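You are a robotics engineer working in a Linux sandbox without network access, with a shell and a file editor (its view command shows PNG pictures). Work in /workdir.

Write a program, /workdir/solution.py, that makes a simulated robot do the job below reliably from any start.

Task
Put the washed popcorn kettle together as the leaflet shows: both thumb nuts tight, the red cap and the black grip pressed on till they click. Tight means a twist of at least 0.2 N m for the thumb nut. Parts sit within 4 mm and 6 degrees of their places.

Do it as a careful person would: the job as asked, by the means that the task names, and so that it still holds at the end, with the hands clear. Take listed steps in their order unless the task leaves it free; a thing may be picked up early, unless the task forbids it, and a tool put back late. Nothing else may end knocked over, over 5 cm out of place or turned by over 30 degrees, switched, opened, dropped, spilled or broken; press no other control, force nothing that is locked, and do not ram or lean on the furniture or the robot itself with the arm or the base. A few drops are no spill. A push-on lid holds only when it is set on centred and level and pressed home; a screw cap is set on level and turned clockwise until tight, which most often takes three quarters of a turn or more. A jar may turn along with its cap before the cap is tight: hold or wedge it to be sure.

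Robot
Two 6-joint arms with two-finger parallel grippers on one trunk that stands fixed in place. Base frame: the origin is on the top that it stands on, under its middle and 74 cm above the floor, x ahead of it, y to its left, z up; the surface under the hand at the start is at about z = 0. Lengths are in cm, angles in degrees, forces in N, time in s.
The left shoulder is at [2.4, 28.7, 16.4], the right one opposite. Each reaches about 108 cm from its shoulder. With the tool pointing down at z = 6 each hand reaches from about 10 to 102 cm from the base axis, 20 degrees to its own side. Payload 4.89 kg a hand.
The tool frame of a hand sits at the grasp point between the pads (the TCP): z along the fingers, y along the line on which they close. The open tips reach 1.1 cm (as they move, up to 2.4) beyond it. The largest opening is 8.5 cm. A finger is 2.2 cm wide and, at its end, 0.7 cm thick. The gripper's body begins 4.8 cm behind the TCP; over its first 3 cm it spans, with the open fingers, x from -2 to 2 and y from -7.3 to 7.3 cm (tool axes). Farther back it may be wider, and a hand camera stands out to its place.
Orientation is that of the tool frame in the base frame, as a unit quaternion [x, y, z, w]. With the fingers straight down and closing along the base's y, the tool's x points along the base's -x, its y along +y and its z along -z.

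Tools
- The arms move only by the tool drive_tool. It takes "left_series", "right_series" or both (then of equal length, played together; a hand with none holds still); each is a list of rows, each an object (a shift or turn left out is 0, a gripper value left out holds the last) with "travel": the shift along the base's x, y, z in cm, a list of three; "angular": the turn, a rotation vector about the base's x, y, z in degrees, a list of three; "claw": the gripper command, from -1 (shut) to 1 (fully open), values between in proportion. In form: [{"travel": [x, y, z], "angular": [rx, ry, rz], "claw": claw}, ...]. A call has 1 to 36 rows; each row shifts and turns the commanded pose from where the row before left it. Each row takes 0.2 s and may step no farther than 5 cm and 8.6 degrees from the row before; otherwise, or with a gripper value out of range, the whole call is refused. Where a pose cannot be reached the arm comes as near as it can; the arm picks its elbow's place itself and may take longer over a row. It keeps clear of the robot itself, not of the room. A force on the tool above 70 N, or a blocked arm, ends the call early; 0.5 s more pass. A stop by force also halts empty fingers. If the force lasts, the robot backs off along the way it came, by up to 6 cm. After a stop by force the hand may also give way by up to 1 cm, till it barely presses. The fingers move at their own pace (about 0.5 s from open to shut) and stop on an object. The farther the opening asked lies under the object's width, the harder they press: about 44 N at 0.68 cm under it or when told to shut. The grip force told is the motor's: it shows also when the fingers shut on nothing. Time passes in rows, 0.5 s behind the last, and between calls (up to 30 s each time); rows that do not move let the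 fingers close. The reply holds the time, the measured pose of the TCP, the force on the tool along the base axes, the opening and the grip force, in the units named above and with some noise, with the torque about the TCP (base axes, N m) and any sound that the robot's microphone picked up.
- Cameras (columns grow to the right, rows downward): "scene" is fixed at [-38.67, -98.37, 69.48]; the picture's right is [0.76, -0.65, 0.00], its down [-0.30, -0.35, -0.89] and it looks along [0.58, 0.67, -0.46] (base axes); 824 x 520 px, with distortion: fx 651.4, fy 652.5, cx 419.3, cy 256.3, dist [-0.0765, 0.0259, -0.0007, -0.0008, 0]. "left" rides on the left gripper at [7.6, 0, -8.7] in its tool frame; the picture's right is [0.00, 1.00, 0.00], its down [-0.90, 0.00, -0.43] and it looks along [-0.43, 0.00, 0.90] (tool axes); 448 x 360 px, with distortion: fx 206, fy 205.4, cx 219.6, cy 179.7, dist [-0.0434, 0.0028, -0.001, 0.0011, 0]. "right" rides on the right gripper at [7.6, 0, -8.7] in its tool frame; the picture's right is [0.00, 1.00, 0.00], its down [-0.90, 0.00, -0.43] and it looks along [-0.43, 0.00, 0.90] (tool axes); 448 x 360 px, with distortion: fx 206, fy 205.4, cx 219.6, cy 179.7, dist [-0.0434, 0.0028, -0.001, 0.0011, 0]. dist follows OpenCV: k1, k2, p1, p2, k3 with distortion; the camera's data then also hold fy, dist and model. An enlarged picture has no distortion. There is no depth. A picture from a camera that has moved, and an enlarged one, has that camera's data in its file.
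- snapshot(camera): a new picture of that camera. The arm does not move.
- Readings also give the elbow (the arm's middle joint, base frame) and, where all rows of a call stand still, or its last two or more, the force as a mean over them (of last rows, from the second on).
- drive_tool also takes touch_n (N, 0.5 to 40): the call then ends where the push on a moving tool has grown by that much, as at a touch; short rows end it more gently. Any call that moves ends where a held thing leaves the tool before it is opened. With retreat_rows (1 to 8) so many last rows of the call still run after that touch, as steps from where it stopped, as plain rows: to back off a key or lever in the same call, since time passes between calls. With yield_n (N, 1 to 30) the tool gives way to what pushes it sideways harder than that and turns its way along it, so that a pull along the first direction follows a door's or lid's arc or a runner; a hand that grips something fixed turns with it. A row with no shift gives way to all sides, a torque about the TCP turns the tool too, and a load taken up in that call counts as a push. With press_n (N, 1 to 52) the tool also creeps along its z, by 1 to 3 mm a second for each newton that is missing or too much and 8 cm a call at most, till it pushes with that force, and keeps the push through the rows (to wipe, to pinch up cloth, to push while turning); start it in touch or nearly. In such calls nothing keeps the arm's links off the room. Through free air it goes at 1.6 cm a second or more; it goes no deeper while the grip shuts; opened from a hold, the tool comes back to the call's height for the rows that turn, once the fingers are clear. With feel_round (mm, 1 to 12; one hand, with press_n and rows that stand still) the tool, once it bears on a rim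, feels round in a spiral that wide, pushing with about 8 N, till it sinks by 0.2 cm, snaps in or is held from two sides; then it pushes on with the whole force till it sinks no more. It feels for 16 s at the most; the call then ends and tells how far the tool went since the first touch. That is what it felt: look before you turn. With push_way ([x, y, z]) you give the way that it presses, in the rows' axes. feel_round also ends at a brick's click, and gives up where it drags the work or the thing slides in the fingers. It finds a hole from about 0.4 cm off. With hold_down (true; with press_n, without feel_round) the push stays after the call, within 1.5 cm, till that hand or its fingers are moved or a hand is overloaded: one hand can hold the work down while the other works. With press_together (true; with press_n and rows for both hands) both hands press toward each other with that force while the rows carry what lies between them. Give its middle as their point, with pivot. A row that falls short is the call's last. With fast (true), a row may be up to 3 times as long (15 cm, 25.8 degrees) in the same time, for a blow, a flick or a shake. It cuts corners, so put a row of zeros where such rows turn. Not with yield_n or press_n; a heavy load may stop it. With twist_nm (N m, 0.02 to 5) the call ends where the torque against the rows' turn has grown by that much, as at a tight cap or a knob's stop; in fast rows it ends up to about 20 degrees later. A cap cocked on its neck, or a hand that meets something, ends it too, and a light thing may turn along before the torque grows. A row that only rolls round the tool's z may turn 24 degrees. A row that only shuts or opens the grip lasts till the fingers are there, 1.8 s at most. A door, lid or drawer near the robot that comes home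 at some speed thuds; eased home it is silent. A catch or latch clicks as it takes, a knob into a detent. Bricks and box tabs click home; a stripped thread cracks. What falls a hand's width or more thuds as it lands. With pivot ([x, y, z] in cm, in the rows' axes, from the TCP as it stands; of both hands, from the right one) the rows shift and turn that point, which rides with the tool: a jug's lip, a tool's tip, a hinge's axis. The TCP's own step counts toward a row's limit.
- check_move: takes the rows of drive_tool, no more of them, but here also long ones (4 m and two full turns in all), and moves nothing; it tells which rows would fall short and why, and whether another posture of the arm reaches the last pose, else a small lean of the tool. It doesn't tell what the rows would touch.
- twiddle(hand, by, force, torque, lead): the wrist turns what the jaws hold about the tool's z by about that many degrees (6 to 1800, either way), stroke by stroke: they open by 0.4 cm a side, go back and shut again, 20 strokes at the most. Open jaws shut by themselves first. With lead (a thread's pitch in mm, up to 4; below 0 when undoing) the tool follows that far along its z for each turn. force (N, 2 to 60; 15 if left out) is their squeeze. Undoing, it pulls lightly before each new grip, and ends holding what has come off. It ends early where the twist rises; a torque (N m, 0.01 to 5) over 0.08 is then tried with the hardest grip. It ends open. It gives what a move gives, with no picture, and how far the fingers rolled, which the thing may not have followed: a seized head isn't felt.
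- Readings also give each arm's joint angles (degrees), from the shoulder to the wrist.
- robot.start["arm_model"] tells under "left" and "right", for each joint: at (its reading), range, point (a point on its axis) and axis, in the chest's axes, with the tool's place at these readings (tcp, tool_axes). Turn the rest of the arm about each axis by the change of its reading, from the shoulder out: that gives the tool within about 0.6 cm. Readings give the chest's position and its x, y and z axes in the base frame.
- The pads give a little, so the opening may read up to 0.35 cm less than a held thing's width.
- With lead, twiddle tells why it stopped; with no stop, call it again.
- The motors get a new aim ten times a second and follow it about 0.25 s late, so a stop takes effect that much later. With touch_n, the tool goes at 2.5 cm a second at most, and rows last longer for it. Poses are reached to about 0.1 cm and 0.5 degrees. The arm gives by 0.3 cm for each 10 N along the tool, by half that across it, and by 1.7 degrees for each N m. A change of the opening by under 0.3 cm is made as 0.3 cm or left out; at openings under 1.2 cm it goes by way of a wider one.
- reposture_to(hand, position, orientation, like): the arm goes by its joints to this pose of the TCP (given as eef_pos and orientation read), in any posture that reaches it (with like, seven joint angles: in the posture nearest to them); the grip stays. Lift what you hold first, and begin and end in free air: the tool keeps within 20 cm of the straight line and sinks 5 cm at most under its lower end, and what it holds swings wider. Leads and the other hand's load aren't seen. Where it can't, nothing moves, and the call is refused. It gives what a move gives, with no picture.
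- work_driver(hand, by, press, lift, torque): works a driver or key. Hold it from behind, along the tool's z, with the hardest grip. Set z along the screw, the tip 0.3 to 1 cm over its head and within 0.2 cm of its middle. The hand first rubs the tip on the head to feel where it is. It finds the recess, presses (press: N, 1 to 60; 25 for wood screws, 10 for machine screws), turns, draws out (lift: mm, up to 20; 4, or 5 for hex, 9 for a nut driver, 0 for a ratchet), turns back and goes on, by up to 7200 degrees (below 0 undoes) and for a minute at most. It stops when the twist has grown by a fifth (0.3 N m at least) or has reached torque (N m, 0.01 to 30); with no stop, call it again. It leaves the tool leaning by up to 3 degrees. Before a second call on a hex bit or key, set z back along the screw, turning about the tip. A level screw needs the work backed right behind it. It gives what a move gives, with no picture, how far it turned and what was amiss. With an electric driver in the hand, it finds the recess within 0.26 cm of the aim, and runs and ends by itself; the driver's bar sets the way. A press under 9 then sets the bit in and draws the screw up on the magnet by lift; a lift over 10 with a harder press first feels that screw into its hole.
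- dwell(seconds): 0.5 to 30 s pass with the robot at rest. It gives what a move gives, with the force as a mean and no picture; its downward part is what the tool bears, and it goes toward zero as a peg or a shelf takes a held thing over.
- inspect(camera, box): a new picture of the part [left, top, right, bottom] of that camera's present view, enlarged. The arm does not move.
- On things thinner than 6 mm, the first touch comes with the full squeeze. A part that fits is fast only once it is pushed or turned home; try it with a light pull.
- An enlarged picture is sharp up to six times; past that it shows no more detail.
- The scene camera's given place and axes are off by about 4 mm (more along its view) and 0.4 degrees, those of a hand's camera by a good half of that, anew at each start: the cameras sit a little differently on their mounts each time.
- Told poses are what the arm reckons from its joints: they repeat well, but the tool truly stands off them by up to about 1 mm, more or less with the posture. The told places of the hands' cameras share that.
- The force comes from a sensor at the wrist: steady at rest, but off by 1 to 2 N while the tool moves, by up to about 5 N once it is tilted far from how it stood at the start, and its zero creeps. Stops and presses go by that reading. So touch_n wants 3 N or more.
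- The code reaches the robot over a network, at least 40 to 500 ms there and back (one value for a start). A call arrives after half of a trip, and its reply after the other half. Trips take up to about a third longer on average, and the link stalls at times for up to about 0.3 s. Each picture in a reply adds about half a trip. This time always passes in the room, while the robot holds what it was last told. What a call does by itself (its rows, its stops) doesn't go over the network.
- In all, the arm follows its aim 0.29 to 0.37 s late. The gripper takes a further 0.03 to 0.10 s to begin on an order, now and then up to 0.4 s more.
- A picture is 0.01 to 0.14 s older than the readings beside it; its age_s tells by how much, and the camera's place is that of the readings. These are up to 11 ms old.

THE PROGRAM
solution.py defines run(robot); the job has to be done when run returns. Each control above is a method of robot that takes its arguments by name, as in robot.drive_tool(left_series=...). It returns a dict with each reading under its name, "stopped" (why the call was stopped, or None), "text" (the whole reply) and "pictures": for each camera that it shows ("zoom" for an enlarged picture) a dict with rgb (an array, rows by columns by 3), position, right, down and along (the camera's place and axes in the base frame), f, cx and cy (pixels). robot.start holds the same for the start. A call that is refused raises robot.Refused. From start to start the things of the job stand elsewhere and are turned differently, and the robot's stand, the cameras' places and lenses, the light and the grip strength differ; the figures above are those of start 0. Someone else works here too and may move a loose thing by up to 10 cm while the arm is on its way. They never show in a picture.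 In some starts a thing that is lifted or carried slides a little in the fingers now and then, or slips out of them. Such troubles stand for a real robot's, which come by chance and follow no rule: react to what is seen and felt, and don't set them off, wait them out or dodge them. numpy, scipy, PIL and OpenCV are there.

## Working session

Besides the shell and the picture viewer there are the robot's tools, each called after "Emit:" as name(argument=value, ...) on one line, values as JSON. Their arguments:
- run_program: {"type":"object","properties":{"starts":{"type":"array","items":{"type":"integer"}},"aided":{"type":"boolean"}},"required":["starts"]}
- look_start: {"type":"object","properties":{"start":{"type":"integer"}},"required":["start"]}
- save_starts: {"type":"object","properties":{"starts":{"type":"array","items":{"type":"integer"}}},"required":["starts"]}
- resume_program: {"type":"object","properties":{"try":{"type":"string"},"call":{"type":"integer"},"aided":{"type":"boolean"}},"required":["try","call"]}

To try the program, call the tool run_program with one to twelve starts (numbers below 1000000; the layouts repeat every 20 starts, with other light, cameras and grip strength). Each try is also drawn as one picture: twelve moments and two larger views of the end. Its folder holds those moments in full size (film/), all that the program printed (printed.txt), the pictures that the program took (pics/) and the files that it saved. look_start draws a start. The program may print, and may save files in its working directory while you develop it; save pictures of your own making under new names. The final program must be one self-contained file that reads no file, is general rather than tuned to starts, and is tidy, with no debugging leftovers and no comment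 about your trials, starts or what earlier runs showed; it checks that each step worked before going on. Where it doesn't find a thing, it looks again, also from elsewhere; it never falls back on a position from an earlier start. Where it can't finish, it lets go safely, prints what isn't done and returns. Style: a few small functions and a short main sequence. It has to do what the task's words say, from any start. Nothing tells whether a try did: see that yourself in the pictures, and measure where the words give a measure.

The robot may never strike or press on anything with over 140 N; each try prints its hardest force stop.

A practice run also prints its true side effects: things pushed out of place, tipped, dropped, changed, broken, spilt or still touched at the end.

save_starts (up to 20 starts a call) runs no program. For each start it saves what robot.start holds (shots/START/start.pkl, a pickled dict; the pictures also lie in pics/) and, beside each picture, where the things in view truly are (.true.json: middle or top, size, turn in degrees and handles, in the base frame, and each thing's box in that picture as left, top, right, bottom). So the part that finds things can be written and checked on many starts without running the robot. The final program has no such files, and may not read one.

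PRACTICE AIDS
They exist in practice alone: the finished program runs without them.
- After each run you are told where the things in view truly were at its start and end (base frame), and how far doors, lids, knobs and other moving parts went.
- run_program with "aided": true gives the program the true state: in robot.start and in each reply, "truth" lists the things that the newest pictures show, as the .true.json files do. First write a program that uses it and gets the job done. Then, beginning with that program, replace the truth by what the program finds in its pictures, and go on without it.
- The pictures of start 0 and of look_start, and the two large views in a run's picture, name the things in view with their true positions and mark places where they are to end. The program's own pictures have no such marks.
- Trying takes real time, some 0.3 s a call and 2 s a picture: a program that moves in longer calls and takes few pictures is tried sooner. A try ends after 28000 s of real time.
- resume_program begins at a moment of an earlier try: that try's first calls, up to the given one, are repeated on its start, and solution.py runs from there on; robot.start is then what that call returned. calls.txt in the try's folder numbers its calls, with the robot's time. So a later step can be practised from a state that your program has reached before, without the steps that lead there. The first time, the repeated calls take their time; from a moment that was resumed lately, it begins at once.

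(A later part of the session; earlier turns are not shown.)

View /workdir/runs/050_start205/film.png

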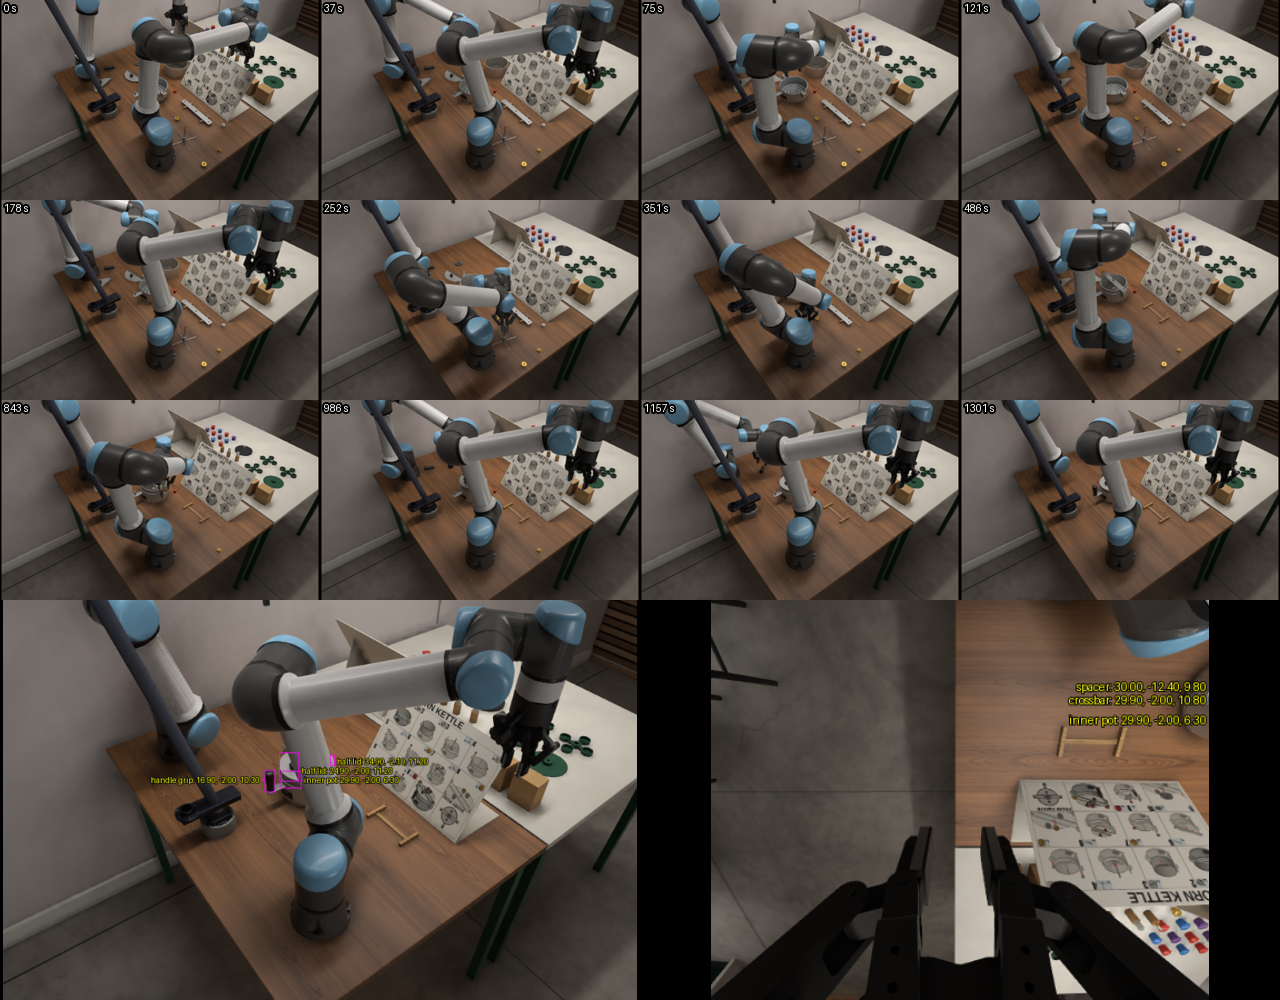

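Emit:
run_program(starts=[211,212,213,214,215,216,217,218])

```text
start 211: the program ran to its end; ended at 343 s after 253 calls; force stops 0; side effects: none; picture: runs/051_start211/film.png
truly, at the start (base frame, cm): inner pot middle [59.0, 28.5, 4.1], turned -178.0 degrees; stirrer middle [22.0, -18.9, 6.3], turned 0.0 degrees; crossbar middle [42.8, -24.7, 1.7], turned -84.0 degrees; spacer middle [46.1, -45.6, 0.8], turned -107.0 degrees; half lid middle [8.5, 13.5, 1.5], turned -2.0 degrees; spacer middle [24.7, -30.9, 0.8], turned 104.0 degrees; half lid middle [36.6, 31.8, 1.5], turned -76.0 degrees; shaft bush middle [40.6, -43.0, 0.7], turned -11.0 degrees; drive gear middle [34.4, 45.7, 0.8], turned -83.0 degrees; thumb nut middle [22.9, -39.4, 0.8], turned -114.0 degrees; thumb nut middle [33.1, -17.0, 0.8], turned -7.0 degrees; shaft cap middle [29.8, -34.9, 0.9], turned -76.0 degrees; handle grip middle [19.1, 36.6, 1.3], turned 96.0 degrees; kettle leaflet middle [61.7, -19.8, 13.3], turned -82.0 degrees; lungo pod carton middle [85.5, -30.0, 5.0], turned 88.0 degrees; decaf pod carton middle [85.5, -19.0, 5.0], turned 95.0 degrees
truly, at the end (base frame, cm): inner pot middle [67.3, 26.8, 4.1], turned -177.0 degrees; stirrer middle [22.0, -18.9, 6.3], turned 0.0 degrees; crossbar middle [42.8, -24.7, 1.7], turned -84.0 degrees; spacer middle [46.1, -45.6, 0.8], turned -107.0 degrees; half lid middle [8.5, 13.5, 1.5], turned -2.0 degrees; spacer middle [24.7, -30.9, 0.8], turned 104.0 degrees; half lid middle [36.6, 31.8, 1.5], turned -76.0 degrees; shaft bush middle [40.6, -43.0, 0.7], turned -11.0 degrees; drive gear middle [34.4, 45.7, 0.8], turned -83.0 degrees; thumb nut middle [22.9, -39.4, 0.8], turned -114.0 degrees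; thumb nut middle [33.1, -17.0, 0.8], turned -7.0 degrees; shaft cap middle [29.8, -34.9, 0.9], turned -76.0 degrees; handle grip middle [19.1, 36.6, 1.3], turned 96.0 degrees
inner pot: the fingers did not get it
inner pot: it is not where it was seen
Stopped: not found: inner pot. Not done: inner pot, stirrer, spacer, spacer, crossbar, thumb nut, thumb nut, half lid, half lid, shaft bush, drive gear, black grip, red cap.

start 212: the program ran to its end; ended at 1209 s after 606 calls; force stops 0; side effects: none; picture: runs/051_start212/film.png
truly, at the start (base frame, cm): inner pot middle [56.6, 25.3, 4.1], turned -22.0 degrees; stirrer middle [19.4, -20.2, 6.3], turned 137.0 degrees; crossbar middle [44.8, -22.7, 1.7], turned -85.0 degrees; spacer middle [46.9, 2.1, 0.8], turned -106.0 degrees; spacer middle [36.4, -19.6, 0.8], turned -103.0 degrees; half lid middle [36.7, 26.5, 1.5], turned -76.0 degrees; shaft bush middle [37.2, -28.9, 0.7], turned -167.0 degrees; thumb nut middle [30.4, -40.7, 0.8], turned 173.0 degrees; thumb nut middle [30.9, -35.4, 0.8], turned 139.0 degrees; shaft cap middle [23.5, -41.9, 0.9], turned -173.0 degrees; handle grip middle [37.7, 44.8, 1.3], turned 61.0 degrees; kettle leaflet middle [63.2, -24.4, 13.3], turned -92.0 degrees; wooden rest middle [44.8, -22.7, 0.7], turned -85.0 degrees; kettle shell middle [32.2, 3.0, 6.2], turned -90.0 degrees; pod stand leaflet middle [88.6, 32.0, 13.3], turned 90.0 degrees; decaf pod carton middle [85.5, -19.0, 5.0], turned 95.0 degrees
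truly, at the end (base frame, cm): inner pot middle [34.9, 3.1, 6.3], turned 8.0 degrees; stirrer middle [34.9, 3.1, 8.8], turned -180.0 degrees; crossbar middle [35.0, 3.0, 10.8], turned -90.0 degrees; spacer middle [35.0, -7.4, 9.8], turned -118.0 degrees; half lid middle [39.8, 3.0, 11.2], turned 90.0 degrees; spacer middle [34.9, 13.4, 9.8], turned -39.0 degrees; half lid middle [29.9, 3.1, 11.2], turned -90.0 degrees; drive gear middle [34.9, 3.1, 13.3], turned -180.0 degrees; thumb nut middle [34.9, -7.4, 11.8], turned 61.0 degrees; shaft cap middle [34.9, 3.1, 15.1], turned 99.0 degrees; handle grip middle [22.0, 3.0, 10.3], turned 90.0 degrees
The kettle is put together.

start 213: the program ran to its end; ended at 1189 s after 627 calls; force stops 0; side effects: none; picture: runs/051_start213/film.png
truly, at the start (base frame, cm): inner pot middle [62.8, 13.2, 4.1], turned 111.0 degrees; stirrer middle [29.2, -31.1, 6.3], turned -75.0 degrees; crossbar middle [45.5, -34.0, 1.7], turned -90.0 degrees; spacer middle [37.9, -57.7, 0.8], turned -49.0 degrees; half lid middle [10.0, 17.2, 1.5], turned 79.0 degrees; spacer middle [27.5, -43.7, 0.8], turned -39.0 degrees; half lid middle [34.8, 16.9, 1.5], turned -57.0 degrees; drive gear middle [41.7, 32.0, 0.8], turned 136.0 degrees; thumb nut middle [12.3, -16.1, 0.8], turned -18.0 degrees; thumb nut middle [45.2, -54.5, 0.8], turned 155.0 degrees; handle grip middle [20.3, 23.3, 1.3], turned -6.0 degrees; kettle leaflet middle [62.1, -29.3, 13.3], turned -95.0 degrees; wooden rest middle [45.5, -34.0, 0.7], turned -90.0 degrees; kettle shell middle [32.2, -7.0, 6.2], turned -90.0 degrees; pod stand leaflet middle [88.6, 22.0, 13.3], turned 90.0 degrees
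truly, at the end (base frame, cm): inner pot middle [35.0, -7.1, 6.3], turned 81.0 degrees; stirrer middle [35.0, -7.1, 8.8], turned -91.0 degrees; crossbar middle [35.0, -7.0, 10.8], turned 90.0 degrees; half lid middle [30.0, -7.0, 11.2], turned -90.0 degrees; spacer middle [34.9, -17.4, 9.8], turned -128.0 degrees; half lid middle [39.9, -7.1, 11.2], turned 90.0 degrees; shaft bush middle [34.9, -7.0, 11.8], turned 50.0 degrees; drive gear middle [35.0, -7.1, 13.3], turned 89.0 degrees; thumb nut middle [34.9, -17.4, 11.8], turned -87.0 degrees; thumb nut middle [35.0, 3.4, 11.8], turned -176.0 degrees; shaft cap middle [35.0, -7.1, 15.0], turned -88.0 degrees; handle grip middle [22.0, -6.9, 10.3], turned 124.0 degrees
drive gear: the left arm did not get there: stopped in row 7 (left hand): the held thing left the tool; the commanded pose is now the measured one
The kettle is put together.

start 214: the program ran to its end; ended at 1409 s after 796 calls; force stops 0; side effects: none; picture: runs/051_start214/film.png
truly, at the start (base frame, cm): inner pot middle [49.9, 8.7, 4.1], turned -83.0 degrees; stirrer middle [26.2, -31.2, 6.3], turned 87.0 degrees; crossbar middle [43.4, -32.9, 1.7], turned -89.0 degrees; half lid middle [10.3, 26.6, 1.5], turned -102.0 degrees; spacer middle [26.5, -53.3, 0.8], turned 118.0 degrees; half lid middle [23.5, 20.4, 1.5], turned -80.0 degrees; shaft bush middle [25.5, -44.9, 0.7], turned 0.0 degrees; drive gear middle [31.6, 36.1, 0.8], turned 98.0 degrees; thumb nut middle [32.6, -47.4, 0.8], turned 146.0 degrees; thumb nut middle [9.0, -14.5, 0.8], turned -143.0 degrees; shaft cap middle [31.2, -42.8, 0.9], turned 79.0 degrees; handle grip middle [48.2, 29.1, 1.3], turned 7.0 degrees; kettle leaflet middle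 [59.1, -39.8, 13.3], turned -92.0 degrees; wooden rest middle [43.4, -32.9, 0.7], turned -89.0 degrees; kettle shell middle [27.2, -7.0, 6.2], turned -90.0 degrees; decaf pod carton middle [80.5, -29.0, 5.0], turned 95.0 degrees
truly, at the end (base frame, cm): inner pot middle [29.9, -7.0, 6.3], turned -113.0 degrees; crossbar middle [30.0, -7.0, 10.8], turned 89.0 degrees; spacer middle [29.8, -17.4, 9.8], turned -160.0 degrees; half lid middle [25.0, -7.0, 11.2], turned -90.0 degrees; spacer middle [30.0, 3.3, 9.8], turned 56.0 degrees; half lid middle [34.8, -7.0, 11.2], turned 89.0 degrees; drive gear middle [29.9, -7.0, 13.3], turned 179.0 degrees; thumb nut middle [30.0, 3.4, 11.8], turned 64.0 degrees; thumb nut middle [29.8, -17.4, 11.8], turned 167.0 degrees; shaft cap middle [29.9, -7.0, 15.1], turned -11.0 degrees; handle grip middle [16.9, -6.9, 10.3], turned 145.0 degrees
black grip: it is not on its seat
The kettle is put together.

start 215: the program ran to its end; ended at 1201 s after 617 calls; force stops 0; side effects: none; picture: runs/051_start215/film.png
truly, at the start (base frame, cm): inner pot middle [51.5, 27.2, 4.1], turned -155.0 degrees; stirrer middle [30.6, -25.8, 6.3], turned -85.0 degrees; crossbar middle [47.0, -24.3, 1.7], turned -85.0 degrees; spacer middle [36.7, -47.6, 0.8], turned 105.0 degrees; half lid middle [24.0, 32.4, 1.5], turned 100.0 degrees; spacer middle [8.1, -6.5, 0.8], turned 89.0 degrees; half lid middle [10.2, 22.5, 1.5], turned -109.0 degrees; shaft bush middle [40.5, -36.8, 0.7], turned -31.0 degrees; drive gear middle [44.7, 43.6, 0.8], turned 93.0 degrees; thumb nut middle [15.2, -33.5, 0.8], turned -155.0 degrees; thumb nut middle [33.9, -38.3, 0.8], turned 34.0 degrees; handle grip middle [27.6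, 54.3, 1.3], turned -104.0 degrees; kettle leaflet middle [63.8, -26.7, 13.3], turned -90.0 degrees; pod stand leaflet middle [88.6, 32.0, 13.3], turned 90.0 degrees; wooden rest middle [47.0, -24.3, 0.7], turned -85.0 degrees; decaf pod carton middle [85.5, -19.0, 5.0], turned 95.0 degrees
truly, at the end (base frame, cm): inner pot middle [35.0, 2.9, 6.3], turned -110.0 degrees; stirrer middle [35.0, 3.0, 8.8], turned -91.0 degrees; crossbar middle [34.9, 3.0, 10.8], turned -91.0 degrees; half lid middle [30.0, 3.0, 11.2], turned -90.0 degrees; spacer middle [34.9, -7.4, 9.8], turned 46.0 degrees; half lid middle [40.0, 2.9, 11.2], turned 90.0 degrees; shaft bush middle [35.0, 3.0, 11.8], turned 38.0 degrees; drive gear middle [35.0, 2.9, 13.3], turned 90.0 degrees; thumb nut middle [34.9, -7.4, 11.8], turned 46.0 degrees; thumb nut middle [35.0, 13.4, 11.8], turned -79.0 degrees; shaft cap middle [35.0, 3.0, 15.0], turned -159.0 degrees; handle grip middle [22.0, 3.1, 10.3], turned 82.0 degrees
The kettle is put together.

start 216: the program ran to its end; ended at 1300 s after 636 calls; force stops 0; side effects: none; picture: runs/051_start216/film.png
truly, at the start (base frame, cm): inner pot middle [50.9, 29.6, 4.1], turned -98.0 degrees; stirrer middle [31.1, -22.8, 6.3], turned 64.0 degrees; crossbar middle [45.5, -24.0, 1.7], turned -90.0 degrees; spacer middle [6.9, -22.7, 0.8], turned -30.0 degrees; half lid middle [9.4, 15.3, 1.5], turned 35.0 degrees; spacer middle [42.6, -39.6, 0.8], turned 40.0 degrees; half lid middle [32.3, 26.3, 1.5], turned -84.0 degrees; shaft bush middle [36.4, -41.4, 0.7], turned 170.0 degrees; thumb nut middle [50.6, -42.3, 0.8], turned 136.0 degrees; thumb nut middle [49.7, -49.5, 0.8], turned 130.0 degrees; shaft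 cap middle [10.4, -14.5, 0.9], turned 4.0 degrees; handle grip middle [32.3, 40.7, 1.3], turned 165.0 degrees; kettle leaflet middle [64.2, -25.0, 13.3], turned -88.0 degrees; wooden rest middle [45.5, -24.0, 0.7], turned -90.0 degrees; kettle shell middle [32.2, 3.0, 6.2], turned -90.0 degrees; decaf pod carton middle [85.5, -19.0, 5.0], turned 95.0 degrees
truly, at the end (base frame, cm): inner pot middle [35.0, 3.0, 6.3], turned -98.0 degrees; stirrer middle [35.0, 3.0, 8.8], turned 90.0 degrees; crossbar middle [35.0, 3.1, 10.8], turned -90.0 degrees; half lid middle [39.9, 3.0, 11.2], turned 90.0 degrees; spacer middle [35.0, 13.4, 9.8], turned 100.0 degrees; half lid middle [30.1, 3.0, 11.2], turned -90.0 degrees; shaft bush middle [35.0, 3.0, 11.8], turned 94.0 degrees; drive gear middle [35.0, 3.0, 13.3], turned 0.0 degrees; thumb nut middle [35.0, -7.4, 11.8], turned 159.0 degrees; thumb nut middle [35.0, 13.4, 11.8], turned 146.0 degrees; shaft cap middle [35.0, 3.0, 15.0], turned 64.0 degrees; handle grip middle [22.0, 3.0, 10.3], turned 62.0 degrees
thumb nut: the fingers did not get it
thumb nut: it is not where it was seen
The kettle is put together.

start 217: the program ran to its end; ended at 1215 s after 598 calls; force stops 0; side effects: none; picture: runs/051_start217/film.png
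truly, at the start (base frame, cm): inner pot middle [47.6, 31.3, 4.1], turned -13.0 degrees; stirrer middle [26.1, -20.1, 6.3], turned -33.0 degrees; crossbar middle [45.5, -24.0, 1.7], turned -90.0 degrees; spacer middle [38.8, -25.7, 0.8], turned -179.0 degrees; half lid middle [8.3, 17.5, 1.5], turned 159.0 degrees; spacer middle [37.4, -40.3, 0.8], turned -51.0 degrees; half lid middle [30.4, 28.1, 1.5], turned -69.0 degrees; shaft bush middle [8.1, -0.1, 0.7], turned 141.0 degrees; drive gear middle [18.7, 41.7, 0.8], turned 81.0 degrees; thumb nut middle [27.4, -38.2, 0.8], turned -137.0 degrees; shaft cap middle [32.9, -39.4, 0.9], turned -31.0 degrees; handle grip middle [37.2, 52.1, 1.3], turned -86.0 degrees
truly, at the end (base frame, cm): inner pot middle [35.0, 3.0, 6.3], turned -13.0 degrees; stirrer middle [35.0, 3.0, 8.8], turned -1.0 degrees; crossbar middle [35.0, 3.0, 10.8], turned -90.0 degrees; half lid middle [40.0, 3.0, 11.2], turned 90.0 degrees; half lid middle [30.0, 3.0, 11.2], turned -91.0 degrees; drive gear middle [35.0, 3.1, 13.3], turned 180.0 degrees; thumb nut middle [35.0, 13.4, 11.8], turned 125.0 degrees; thumb nut middle [34.9, -7.4, 11.8], turned 88.0 degrees; shaft cap middle [35.0, 3.0, 15.0], turned -106.0 degrees; handle grip middle [22.0, 3.1, 10.3], turned 143.0 degrees
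black grip: the fingers did not get it
black grip: it is not where it was seen
The kettle is put together.

start 218: the program ran to its end; ended at 1256 s after 698 calls; force stops 0; side effects: none; picture: runs/051_start218/film.png
truly, at the start (base frame, cm): inner pot middle [48.9, 24.6, 4.1], turned -2.0 degrees; stirrer middle [24.1, -23.3, 6.3], turned 81.0 degrees; crossbar middle [46.9, -25.1, 1.7], turned -83.0 degrees; spacer middle [37.5, -21.6, 0.8], turned -114.0 degrees; half lid middle [14.9, 23.4, 1.5], turned -175.0 degrees; spacer middle [38.8, -15.8, 0.8], turned 163.0 degrees; half lid middle [30.3, 26.3, 1.5], turned -105.0 degrees; shaft bush middle [37.2, -41.1, 0.7], turned -92.0 degrees; thumb nut middle [38.4, -45.7, 0.8], turned -12.0 degrees; thumb nut middle [25.9, -36.9, 0.8], turned 147.0 degrees; handle grip middle [47.0, 50.3, 1.3], turned -72.0 degrees; kettle leaflet middle [63.0, -25.4, 13.3], turned -89.0 degrees; wooden rest middle [46.9, -25.1, 0.7], turned -83.0 degrees; kettle shell middle [32.2, 3.0, 6.2], turned -90.0 degrees; decaf pod carton middle [85.5, -19.0, 5.0], turned 95.0 degrees; pod stand leaflet middle [88.6, 32.0, 13.3], turned 90.0 degrees
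truly, at the end (base frame, cm): inner pot middle [34.9, 3.0, 6.3], turned 28.0 degrees; stirrer middle [35.0, 3.0, 8.8], turned 90.0 degrees; crossbar middle [34.9, 3.0, 10.8], turned 91.0 degrees; half lid middle [39.9, 3.0, 11.2], turned 91.0 degrees; half lid middle [30.0, 2.9, 11.2], turned -90.0 degrees; drive gear middle [35.0, 3.0, 13.3], turned 0.0 degrees; thumb nut middle [34.9, 13.4, 11.8], turned -61.0 degrees; thumb nut middle [35.0, -7.4, 11.8], turned 43.0 degrees; shaft cap middle [35.0, 3.0, 15.0], turned 166.0 degrees; handle grip middle [21.9, 2.9, 10.3], turned 113.0 degrees
thumb nut: the fingers did not get it
thumb nut: it is not where it was seen
half lid: the left arm did not get there: stopped in row 9 (left hand): the held thing left the tool; the commanded pose is now the measured one
black grip: the left arm did not get there: stopped in row 8 (left hand): the held thing left the tool; the commanded pose is now the measured one
The kettle is put together.
```

```bash
cd /workdir; cat src/e_finding.py; grep -n "TABLE" src/*.py; tail -16 runs/051_start212/calls.txt; tail -16 runs/051_start214/calls.txt; tail -16 runs/051_start215/calls.txt
```

```text
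# ---------------------------------------------------------------- finding things in a picture

TABLE = ((-6, -76), (76, 66))       # the part of the top that is searched
LEVEL = (0.2, 0.2, 0, 0, 0, 3)      # the play of a resting thing's pose
FREE = (0.3, 0.3, 0.3, 3, 3, 3)     # and that of a held or leaning one


def middle_of(kind, frame):
    points = apply(frame, kind.cloud)
    return (points.min(0) + points.max(0)) / 2


def lowest(kind, frame):
    return apply(frame, kind.cloud)[:, 2].min()


def centred(kind, rest):
    return shifted(rest, -middle_of(kind, rest) * (1, 1, 0))


def turns_freely(kind, frame):
    """Whether a turn about the vertical leaves the thing as it is."""
    return not kind.period and abs(frame[2, 2]) > 0.99


def grid(area, step):
    return np.stack(np.meshgrid(*[np.arange(*span, step) for span in np.transpose(area)], 0, indexing="ij"), -1)[:, :, 0]


def stencil(shape, whole, step):
    """A filter that gives the mean within a level shape, less the mean on the free table just round it."""
    size, band = int(np.abs(whole).max() / step) + 7, 1.4 / step
    within = np.zeros((2 * size + 1, 2 * size + 1), np.float32)
    shrink = 1 - np.minimum(0.3 / np.maximum(norm(shape, axis=1, keepdims=True), 0.1), 1)
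    for share in (1, 0.8, 0.6, 0.4):
        within[tuple(np.round(shape * shrink * share / step + size).astype(int).T)] = 1
    hulls = [cv2.convexHull(np.round(points[:, ::-1] / step + size).astype(np.int32)) for points in (shape, whole)]
    near, away = [cv2.distanceTransform(cv2.fillConvexPoly(np.ones(within.shape, np.uint8), hull, 0), cv2.DIST_L2, 5) for hull in hulls]
    around = (away > 0.4 * band) & (near <= band)
    return within / within.sum() - around / around.sum(dtype=np.float32)


def guesses(kind, picture):
    """Spots on the table (level poses) where the picture has the kind's tint in its shape, best first."""
    rest = centred(kind, kind.rests[0])
    points, level = apply(rest, kind.cloud), apply(rest, (0, 0, kind.level))[2]
    size = norm(points[:, :2], axis=1).max()
    step = np.clip(size / 25, 0.25, 0.7)
    places = grid(TABLE, step)
    tinted = picture.tint_at(kind.tint, places + level * UP, 0.4)
    sway = 0.5 if turns_freely(kind, rest) else min(kind.sway, (kind.period or 360) / 2)
    yaws = np.arange(-sway, sway, np.clip(np.degrees(2.5 * step / size), 5, 20))
    shapes = [apply(flat(yaw=yaw), points)[:, :2] for yaw in yaws]
    near_level = np.abs(points[:, 2] - level) < 2.2
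    scores = np.array([cv2.filter2D(tinted, -1, stencil(shape[near_level], shape, step)) for shape in shapes])
    yaws, scores = yaws[scores.argmax(0)], scores.max(0)
    while scores.max() > 0.5:
        spot = np.unravel_index(scores.argmax(), scores.shape)
        yield flat(*places[spot], yaws[spot])
        scores[norm(places - places[spot], axis=2) < size + 0.5] = 0


def refine(kind, picture, frame, reach, sway):
    """Fit a resting thing's pose within this reach and sway; also tells what share of its outline is seen."""
    middle = middle_of(kind, frame)
    size = norm(apply(frame, kind.cloud)[:, :2] - middle[:2], axis=1).max()
    step = max(1.5 / picture.pixels_per_cm(middle), reach / 14)
    turn = 1e-6 if turns_freely(kind, frame) else 12 if size > 3 else min(sway, (kind.period or 360) / 2)
    turns = np.arange(0, turn, min(np.degrees(2 * step / size), 3 if kind.period else 8))
    starts = [flat(*middle, yaw) @ pose(-middle) @ frame for yaw in np.unique([turns, -turns])]
    rough = slide(kind.outline, picture, starts, reach, step)
    frame, found = fit(kind.outline, [picture], rough, (0.3, 0.3, 0, 0, 0, 6), np.geomspace(min(step, size / 10), 0.025, 3))
    return frame, found * min(Trace(picture, kind.outline, frame).share / kind.shown, 1)


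def identify(kind, picture, spot, reach, expected=()):
    """In which of its ways a thing lies at about this spot: its pose, and the share of its outline that is seen."""
    fits = [refine(kind, picture, frame, reach, 45) for frame in expected]
    if len(kind.rests) > len(fits):
        fits += [refine(kind, picture, spot @ centred(kind, rest), reach, 180) for rest in kind.rests]
    evidence = [(found - 0.5) * len(Trace(picture, kind.outline, frame).points) for frame, found in fits]
    return fits[np.argmax([1.2 * evidence[0], *evidence[1:]])]


def is_aslant(kind, picture, frame):
    """Whether a thing's outline fits the picture clearly better if it may rise and tilt from this pose."""
    frame, found = fit(kind.outline, [picture], frame, LEVEL)
    tilted, share = fit(kind.outline, [picture], frame, FREE)
    rise = (apply(tilted, kind.cloud) - apply(frame, kind.cloud))[:, 2].max()
    return share > max(found * (1.12 if rise > 0.38 else 1.45), 0.5)


def is_snagged(kind, picture, frame):
    """Whether a thing's outline fits the picture better as it would hang on an edge than flat on its seat."""
    seated, *snagged = [refine(kind, picture, frame @ way, 0.5, 3)[1] for way in (np.eye(4), *kind.snags)]
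    return any(share > seated + 0.03 for share in snagged)


def table_edge(picture):
    """How far the table's warm colour reaches to the left."""
    places = grid(((10, 35), (50, 80)), 0.5)
    warmth = np.median(sample(picture.chroma, picture.project(places))[..., 0], 0)
    return places[0, np.gradient(warmth).argmin(), 1]
src/e_finding.py:5:TABLE = ((-6, -76), (76, 66))       # the part of the top that is searched
src/e_finding.py:51:    places = grid(TABLE, step)
src/f_arm.py:21:        free = np.min([nearest, z + 0.4, self.arm.room.wall - y, np.maximum(TABLE[1][0] - x, z - 25)], 0) - radius
591 1181.4 s drive_tool
592 1182.7 s drive_tool
593 1183.9 s drive_tool
594 1186.0 s drive_tool
595 1186.1 s inspect
596 1187.5 s drive_tool
597 1187.9 s check_move
598 1191.7 s drive_tool
599 1193.5 s drive_tool
600 1195.8 s drive_tool
601 1197.1 s drive_tool
602 1200.1 s drive_tool
603 1200.5 s check_move
604 1207.9 s drive_tool
605 1208.2 s check_move
606 1209.2 s drive_tool
781 1383.1 s drive_tool
782 1383.3 s inspect
783 1384.6 s drive_tool
784 1384.9 s check_move
785 1389.0 s drive_tool
786 1390.7 s drive_tool
787 1391.9 s drive_tool
788 1393.0 s drive_tool
789 1394.1 s drive_tool
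790 1396.4 s drive_tool
791 1397.6 s drive_tool
792 1400.5 s drive_tool
793 1400.8 s check_move
794 1407.8 s drive_tool
795 1408.0 s check_move
796 1408.9 s drive_tool
602 1173.6 s inspect
603 1174.9 s drive_tool
604 1175.2 s check_move
605 1178.3 s drive_tool
606 1180.1 s drive_tool
607 1182.4 s drive_tool
608 1183.6 s drive_tool
609 1185.9 s drive_tool
610 1188.3 s drive_tool
611 1190.6 s drive_tool
612 1192.9 s drive_tool
613 1195.8 s drive_tool
614 1196.1 s check_move
615 1200.2 s drive_tool
616 1200.4 s check_move
617 1201.4 s drive_tool
```

View /workdir/runs/051_start211/film.png

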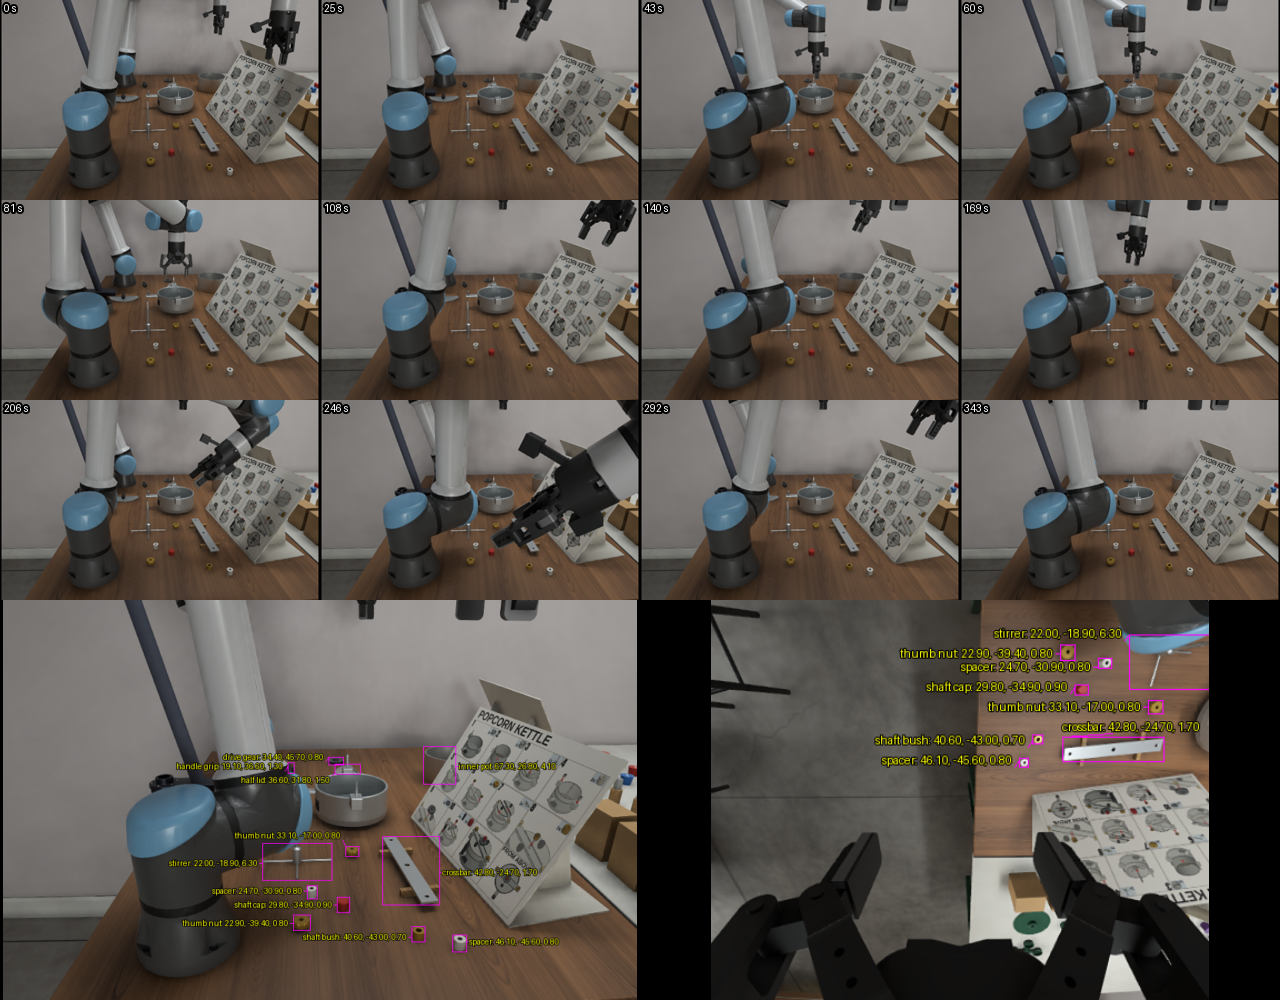

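```bash
cd /workdir && cat /tmp/tab.py; cat mont.py; ls runs/051_start211/pics | grep png | tr '\n' ' '; cat src/c_vision.py
```

```text
import glob,sys,json
sys.path.insert(0,'/workdir')
from mont import mont
def table(run):
    run='/workdir/runs/'+run
    calls=[(int(l.split()[0]),l.split()[-1]) for l in open(run+'/calls.txt') if l.split()[0].isdigit()]
    files=sorted([f for f in glob.glob(run+'/pics/*.png') if '/000_' not in f],key=lambda f:int(f.split('/')[-1].split('_')[0]))
    P=[n for n,k in calls if k in('snapshot','inspect')]
    return list(zip(P[-len(files):],files))
import sys,cv2,numpy as np
def mont(files,out,cols=2,scale=1.0,gain=1.0):
    ims=[cv2.imread(f) if isinstance(f,str) else f for f in files]
    h=max(i.shape[0] for i in ims);w=max(i.shape[1] for i in ims)
    rows=(len(ims)+cols-1)//cols
    M=np.zeros((rows*h,cols*w,3),np.uint8)
    for k,i in enumerate(ims):
        i=np.clip(i*gain,0,255).astype(np.uint8)
        if isinstance(files[k],str): cv2.putText(i,files[k].split('/')[-1][:-4],(3,12),0,0.4,(0,255,255),1)
        M[k//cols*h:k//cols*h+i.shape[0],k%cols*w:k%cols*w+i.shape[1]]=i
    if scale!=1: M=cv2.resize(M,None,fx=scale,fy=scale,interpolation=cv2.INTER_AREA if scale<1 else cv2.INTER_CUBIC)
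    cv2.imwrite(out,M)
if __name__=='__main__':
    mont(sys.argv[5:],sys.argv[1],int(sys.argv[2]),float(sys.argv[3]),float(sys.argv[4]))
000_left.png 000_right.png 000_scene.png 008_left.png 013_right.png 014_zoom.png 015_zoom.png 016_zoom.png 017_zoom.png 022_right.png 023_zoom.png 027_right.png 029_zoom.png 035_zoom.png 036_zoom.png 038_zoom.png 039_zoom.png 042_zoom.png 043_zoom.png 044_zoom.png 046_zoom.png 050_zoom.png 051_zoom.png 052_zoom.png 053_zoom.png 056_zoom.png 057_zoom.png 059_zoom.png 060_zoom.png 067_zoom.png 068_zoom.png 069_zoom.png 070_zoom.png 073_zoom.png 074_zoom.png 076_zoom.png 077_zoom.png 081_zoom.png 082_zoom.png 083_zoom.png 084_zoom.png 088_zoom.png 089_zoom.png 090_zoom.png 091_zoom.png 097_right.png 098_zoom.png 099_zoom.png 100_zoom.png 101_zoom.png 102_zoom.png 103_zoom.png 104_zoom.png 106_zoom.png 107_zoom.png 108_zoom.png 109_zoom.png 110_zoom.png 115_right.png 116_zoom.png 117_zoom.png 118_zoom.png 119_zoom.png 120_zoom.png 121_zoom.png 122_zoom.png 130_left.png 131_zoom.png 132_zoom.png 133_zoom.png 138_zoom.png 142_zoom.png 148_zoom.png 155_zoom.png 159_zoom.png 164_left.png 168_left.png 172_left.png 179_right.png 183_right.png 188_right.png 195_left.png 199_left.png 206_right.png 210_right.png 214_right.png 219_right.png 226_left.png 230_left.png 234_left.png 241_right.png 245_right.png 249_right.png 256_left.png 260_left.png 267_right.png 268_zoom.png 269_zoom.png 273_right.png 278_right.png 282_right.png 

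# ---------------------------------------------------------------- pictures

WOOD, GREY, BRASS, RED = range(4)


def ramp(value, zero, one):
    return np.clip((value - zero) / (one - zero), 0, 1)


def chroma_of(rgb):
    """For each pixel: how warm its colour is (red over blue), and how much it leans to green."""
    r, g, b = np.log(cv2.GaussianBlur(rgb.astype(np.float32), (0, 0), 0.6) + 4).transpose(2, 0, 1)
    return np.dstack([r - b, 2 * g - r - b])


def wood_in(rgb):
    """The chroma of the warmer part of a picture of the table."""
    chroma = chroma_of(rgb[:len(rgb) // 2]).reshape(-1, 2)
    return np.median(chroma[chroma[:, 0] > np.percentile(chroma[:, 0], 95) - 0.25], 0)


def tints_of(chroma):
    """From the chroma less the table's: how much each pixel looks like wood, a colourless thing, brass and red plastic."""
    warmth, green = chroma[..., 0], chroma[..., 1]
    brass, red = ramp(green, 0.1, 0.24) * ramp(warmth, -0.6, -0.4), ramp(green, -0.2, -0.4)
    grey = ramp(warmth, -0.22, -0.45) * (1 - brass - red)
    return np.dstack([1 - grey - brass - red, grey, brass, red]).astype(np.float32)


def sample(image, uv):
    count = uv.size // 2
    table = np.zeros((count // 256 + 1, 256, 2), np.float32)
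    table.reshape(-1, 2)[:count] = np.clip(uv.reshape(-1, 2), -9, 9999)
    values = cv2.remap(image, table, None, cv2.INTER_LINEAR).reshape(-1, *image.shape[2:])
    return values[:count].reshape(uv.shape[:-1] + image.shape[2:])


def told_pose(camera):
    return np.vstack([np.column_stack([camera[key] for key in ("right", "down", "along", "position")]), (0, 0, 0, 1)])


class Picture:
    """A picture with its camera's pose, its edges and tints, and the part of it that nothing hides."""

    def __init__(self, data, camera, wood):
        self.data, self.pose = data, camera
        smooth = cv2.GaussianBlur(data["rgb"].astype(np.float32), (0, 0), 1.0)
        gx, gy = (cv2.Sobel(smooth, cv2.CV_32F, dx, 1 - dx, scale=1 / 8) for dx in (1, 0))
        gx, gy = (np.dstack([g.mean(2), 1.5 * (g[..., 0] - g[..., 2]), g[..., 0] - g[..., 1]]) for g in (gx, gy))
        edges = np.dstack([(gx * gx - gy * gy).sum(2), 2 * (gx * gy).sum(2), (gx * gx + gy * gy).sum(2)])
        self.edges = edges / max(np.median(edges[..., 2]), 0.2)     # in units of the grain
        self.chroma = chroma_of(data["rgb"]) - wood
        self.tints = tints_of(self.chroma)
        self.clear = np.ones(smooth.shape[:2], np.float32)

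    def hide(self, points):
        """Leave out what lies behind the hull of these points."""
        uv = self.project(points)
        uv = uv[np.abs(uv).max(1) < 2e4]
        if len(uv) > 2:
            cv2.fillConvexPoly(self.clear, cv2.convexHull(uv.astype(np.int32)), 0)

    def project(self, points, nudge=np.eye(4)):
        local = apply(inv(self.pose @ nudge), points)
        x, y = (local[..., i] / np.maximum(local[..., 2], 1e-3) for i in (0, 1))
        data = self.data
        if "dist" in data:
            k1, k2, p1, p2, k3 = data["dist"]
            r = np.minimum(x * x + y * y, 4)
            x, y = x * k + 2 * p1 * x * y + p2 * (r + 2 * x * x), y * k + p1 * (r + 2 * y * y) + 2 * p2 * x * y
        return np.stack([data["cx"] + data["f"] * x, data["cy"] + data.get("fy", data["f"]) * y], -1)

    def tint_at(self, tint, points, unseen):
        uv = self.project(points)
        shown = sample(self.clear, uv)
        return sample(self.tints, uv)[..., tint] * shown + unseen * (1 - shown)

    def pixels_per_cm(self, point):
        return self.data["f"] / max(apply(inv(self.pose), point)[2], 1.0)


# ---------------------------------------------------------------- outlines (lists of short strokes) and fitting them

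def ring(radius, z, at=(0, 0), span=(0, 360)):
    angle = np.radians(np.linspace(*span, int(np.clip(radius * 40, 36, 90)), endpoint=False))
    out = np.column_stack([np.cos(angle), np.sin(angle), 0 * angle])
    points = np.array([*at, z]) + radius * out
    return np.stack([points, points + 0.01 * np.cross(UP, out)], 1)


def line(start, end, spacing=0.15):
    start, way = np.array(start, float), np.subtract(end, start)
    points = start + np.linspace(0.08, 0.92, int(np.clip(norm(way) / spacing, 4, 40)))[:, None] * way
    return np.stack([points, points + 0.01 * way / norm(way)], 1)


def loop(corners, spacing=0.15):
    return np.vstack([line(a, b, spacing) for a, b in zip(corners, np.roll(corners, 1, 0))])


def turned(eye, profile, at=(0, 0)):
    """The outline, seen from the eye, of a round thing whose profile (radius, height) runs out, up and back in."""
    profile, sight = np.array(profile, float), eye[:2] - at
    faces = np.diff(profile, axis=0)[:, ::-1] * (1, -1)
    faces /= norm(faces, axis=1, keepdims=True)
    strokes = [np.zeros((0, 2, 3))]
    for i, (radius, z) in enumerate(profile):
        beside = faces[max(i - 1, 0):i + 1]
        sharp = beside[0] @ beside[1] < 0.85 if len(beside) == 2 else beside[0, 0] == 0
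        if radius and sharp:
            rim = ring(radius, z, at)
            across = (rim[:, 0, :2] - at) @ sight / radius - radius
            strokes.append(rim[(beside[:, :1] * across + beside[:, 1:] * (eye[2] - z) > 0.1 * norm(eye - (*at, z))).any(0)])
    for (out, up), low, high in zip(faces, profile, profile[1:]):
        graze = (low[0] - up / max(out, 1e-6) * (eye[2] - low[1])) / max(norm(sight), 1e-6)
        if abs(graze) < 0.95 and high[1] - low[1] > 0.3 and norm(sight) > 0.15 * abs(eye[2] - high[1]):
            for angle in np.arctan2(sight[1], sight[0]) + np.arccos(graze) * np.array([1, -1]):
                strokes.append(line(*[(at[0] + r * np.cos(angle), at[1] + r * np.sin(angle), z) for r, z in (low, high)]))
    return np.vstack(strokes)


class Trace:
    """The strokes of an outline that one picture shows, with their normals in the picture."""

    def __init__(self, picture, outline, frame):
        strokes = np.vstack(outline(apply(inv(frame), picture.pose[:3, 3])))
        uv = picture.project(apply(frame, strokes))
        shown = sample(picture.clear, uv[:, 0]) > 0.99
        along = uv[shown, 1] - uv[shown, 0]
        self.picture, self.points, self.uv, self.share = picture, strokes[shown, 0], uv[shown, 0], shown.mean()
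        self.normal = along[:, ::-1] * [1, -1] / np.maximum(norm(along, axis=1, keepdims=True), 1e-9)
        self.scale = picture.pixels_per_cm(apply(frame, self.points.mean(0))) if shown.any() else 1.0

    def offset(self, frame, nudge=np.eye(4)):
        return ((self.picture.project(apply(frame, self.points), nudge) - self.uv) * self.normal).sum(1)

    def across(self, edges, uv):
        """How much more the colour changes across each stroke than along it, at that stroke's row of pixels."""
        edges, (nx, ny) = sample(edges, uv), self.normal.T[..., None]
        return np.maximum((nx * nx - ny * ny) * edges[..., 0] + 2 * nx * ny * edges[..., 1], 0)

    def nearest_edges(self, blur):
        """For each stroke: how far along its normal (pixels) the picture has an edge, and how surely."""
        steps = np.arange(-np.ceil(3 * blur) - 1, np.ceil(3 * blur) + 2)
        strength = np.sqrt(self.across(self.picture.edges, self.uv[:, None] + steps[:, None] * self.normal[:, None]))
        before, here, after = strength[:, :-2], strength[:, 1:-1], strength[:, 2:]
        peak = (here > before) & (here >= after)
        where = steps[1:-1] + peak * 0.5 * (after - before) / np.maximum(2 * here - before - after, 1e-6)
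        weight = peak * here ** 4 / (here ** 4 + 36) * np.exp(-0.5 * (where / blur) ** 2)
        return (weight ** 2 * where).sum(1) / ((weight ** 2).sum(1) + 1e-9), weight.max(1)


def slide(outline, picture, frames, reach, step, axes=((1, 0, 0), (0, 1, 0))):
    """Of these poses, each shifted within reach along two axes, the one that lays the outline best on the edges."""
    marks = np.arange(-reach, reach + step / 2, step)
    shifts = np.stack(np.meshgrid(marks, marks), -1).reshape(-1, 2) @ np.array(axes, float)
    traces = [Trace(picture, outline, frame) for frame in frames]
    edges = cv2.GaussianBlur(picture.edges / (picture.edges[..., 2:] + 8), (0, 0), max(0.35 * step * traces[0].scale, 0.3))
    support = np.array([trace.across(edges, picture.project(apply(frame, trace.points)[:, None] + shifts)).sum(0)
                        / (len(trace.points) + 20) for frame, trace in zip(frames, traces)])
    frame, shift = np.unravel_index(support.argmax(), support.shape)
    return shifted(frames[frame], shifts[shift])


def lens_change(values):
    """A camera's correction: three shifts, three turns and a change of focal length in per cent."""
    return pose(values[:3], values[3:6]) @ np.diag([1, 1, 1 + values[6] / 100, 1])


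def fit(outline, pictures, frame, play, blurs=(0.12, 0.06, 0.025), camera_play=np.zeros(7)):
    """Move a pose, within its play (three shifts, three turns), till its outline lies on the pictures' edges.

    With camera_play the pictures' camera is corrected too. Returns the pose and the share of the outline found.
    """
    play = np.concatenate([play, camera_play]).astype(float)
    free = np.flatnonzero(play)
    moved, found = np.zeros(13), 0.0
    for blur in np.repeat(blurs, 3):
        traces = [trace for trace in (Trace(picture, outline, frame) for picture in pictures) if len(trace.points) > 3]
        if not traces:
            return frame, 0.0
        matrix, target, sure = np.diag(play[free] ** -2), -moved[free] * play[free] ** -2, []
        nudges = [(stepped(frame, p[:3], p[3:6]), lens_change(p[6:])) for p in np.eye(13)[free] * 0.01]
        for trace in traces:
            width = max(blur * trace.scale, 1.2)
            where, weight = trace.nearest_edges(width)
            slope = np.column_stack([trace.offset(*nudged) / 0.01 for nudged in nudges])
            matrix += (slope.T * weight) @ slope / (2 * width) ** 2
            target += (slope.T * weight) @ where / (2 * width) ** 2
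            sure.append(weight)
        step = np.zeros(13)
        step[free] = np.linalg.solve(matrix, target)
        moved += step
        frame = stepped(frame, step[:3], step[3:6])
        for picture in pictures:
            picture.pose = picture.pose @ lens_change(step[6:])
        found = np.mean(np.concatenate(sure) > 0.3)
    return frame, found
```

```bash
cd /workdir/runs/051_start211/pics && python3 /workdir/mont.py /tmp/m211.png 3 1 1 130_left.png 155_zoom.png 159_zoom.png 164_left.png 168_left.png 172_left.png 195_left.png 179_right.png 219_right.png; cat 164_left.json
```

```text
{"position": [52.95, 13.9, 47.11], "right": [0.0024, 1.0, -0.0006], "down": [1.0, -0.0024, 0.0085], "along": [0.0085, -0.0006, -1.0], "f": 206.0, "cx": 219.6, "cy": 179.7, "fy": 205.4, "dist": [-0.0434, 0.0028, -0.001, 0.0011, 0], "model": "radial", "age_s": 0.041}
```

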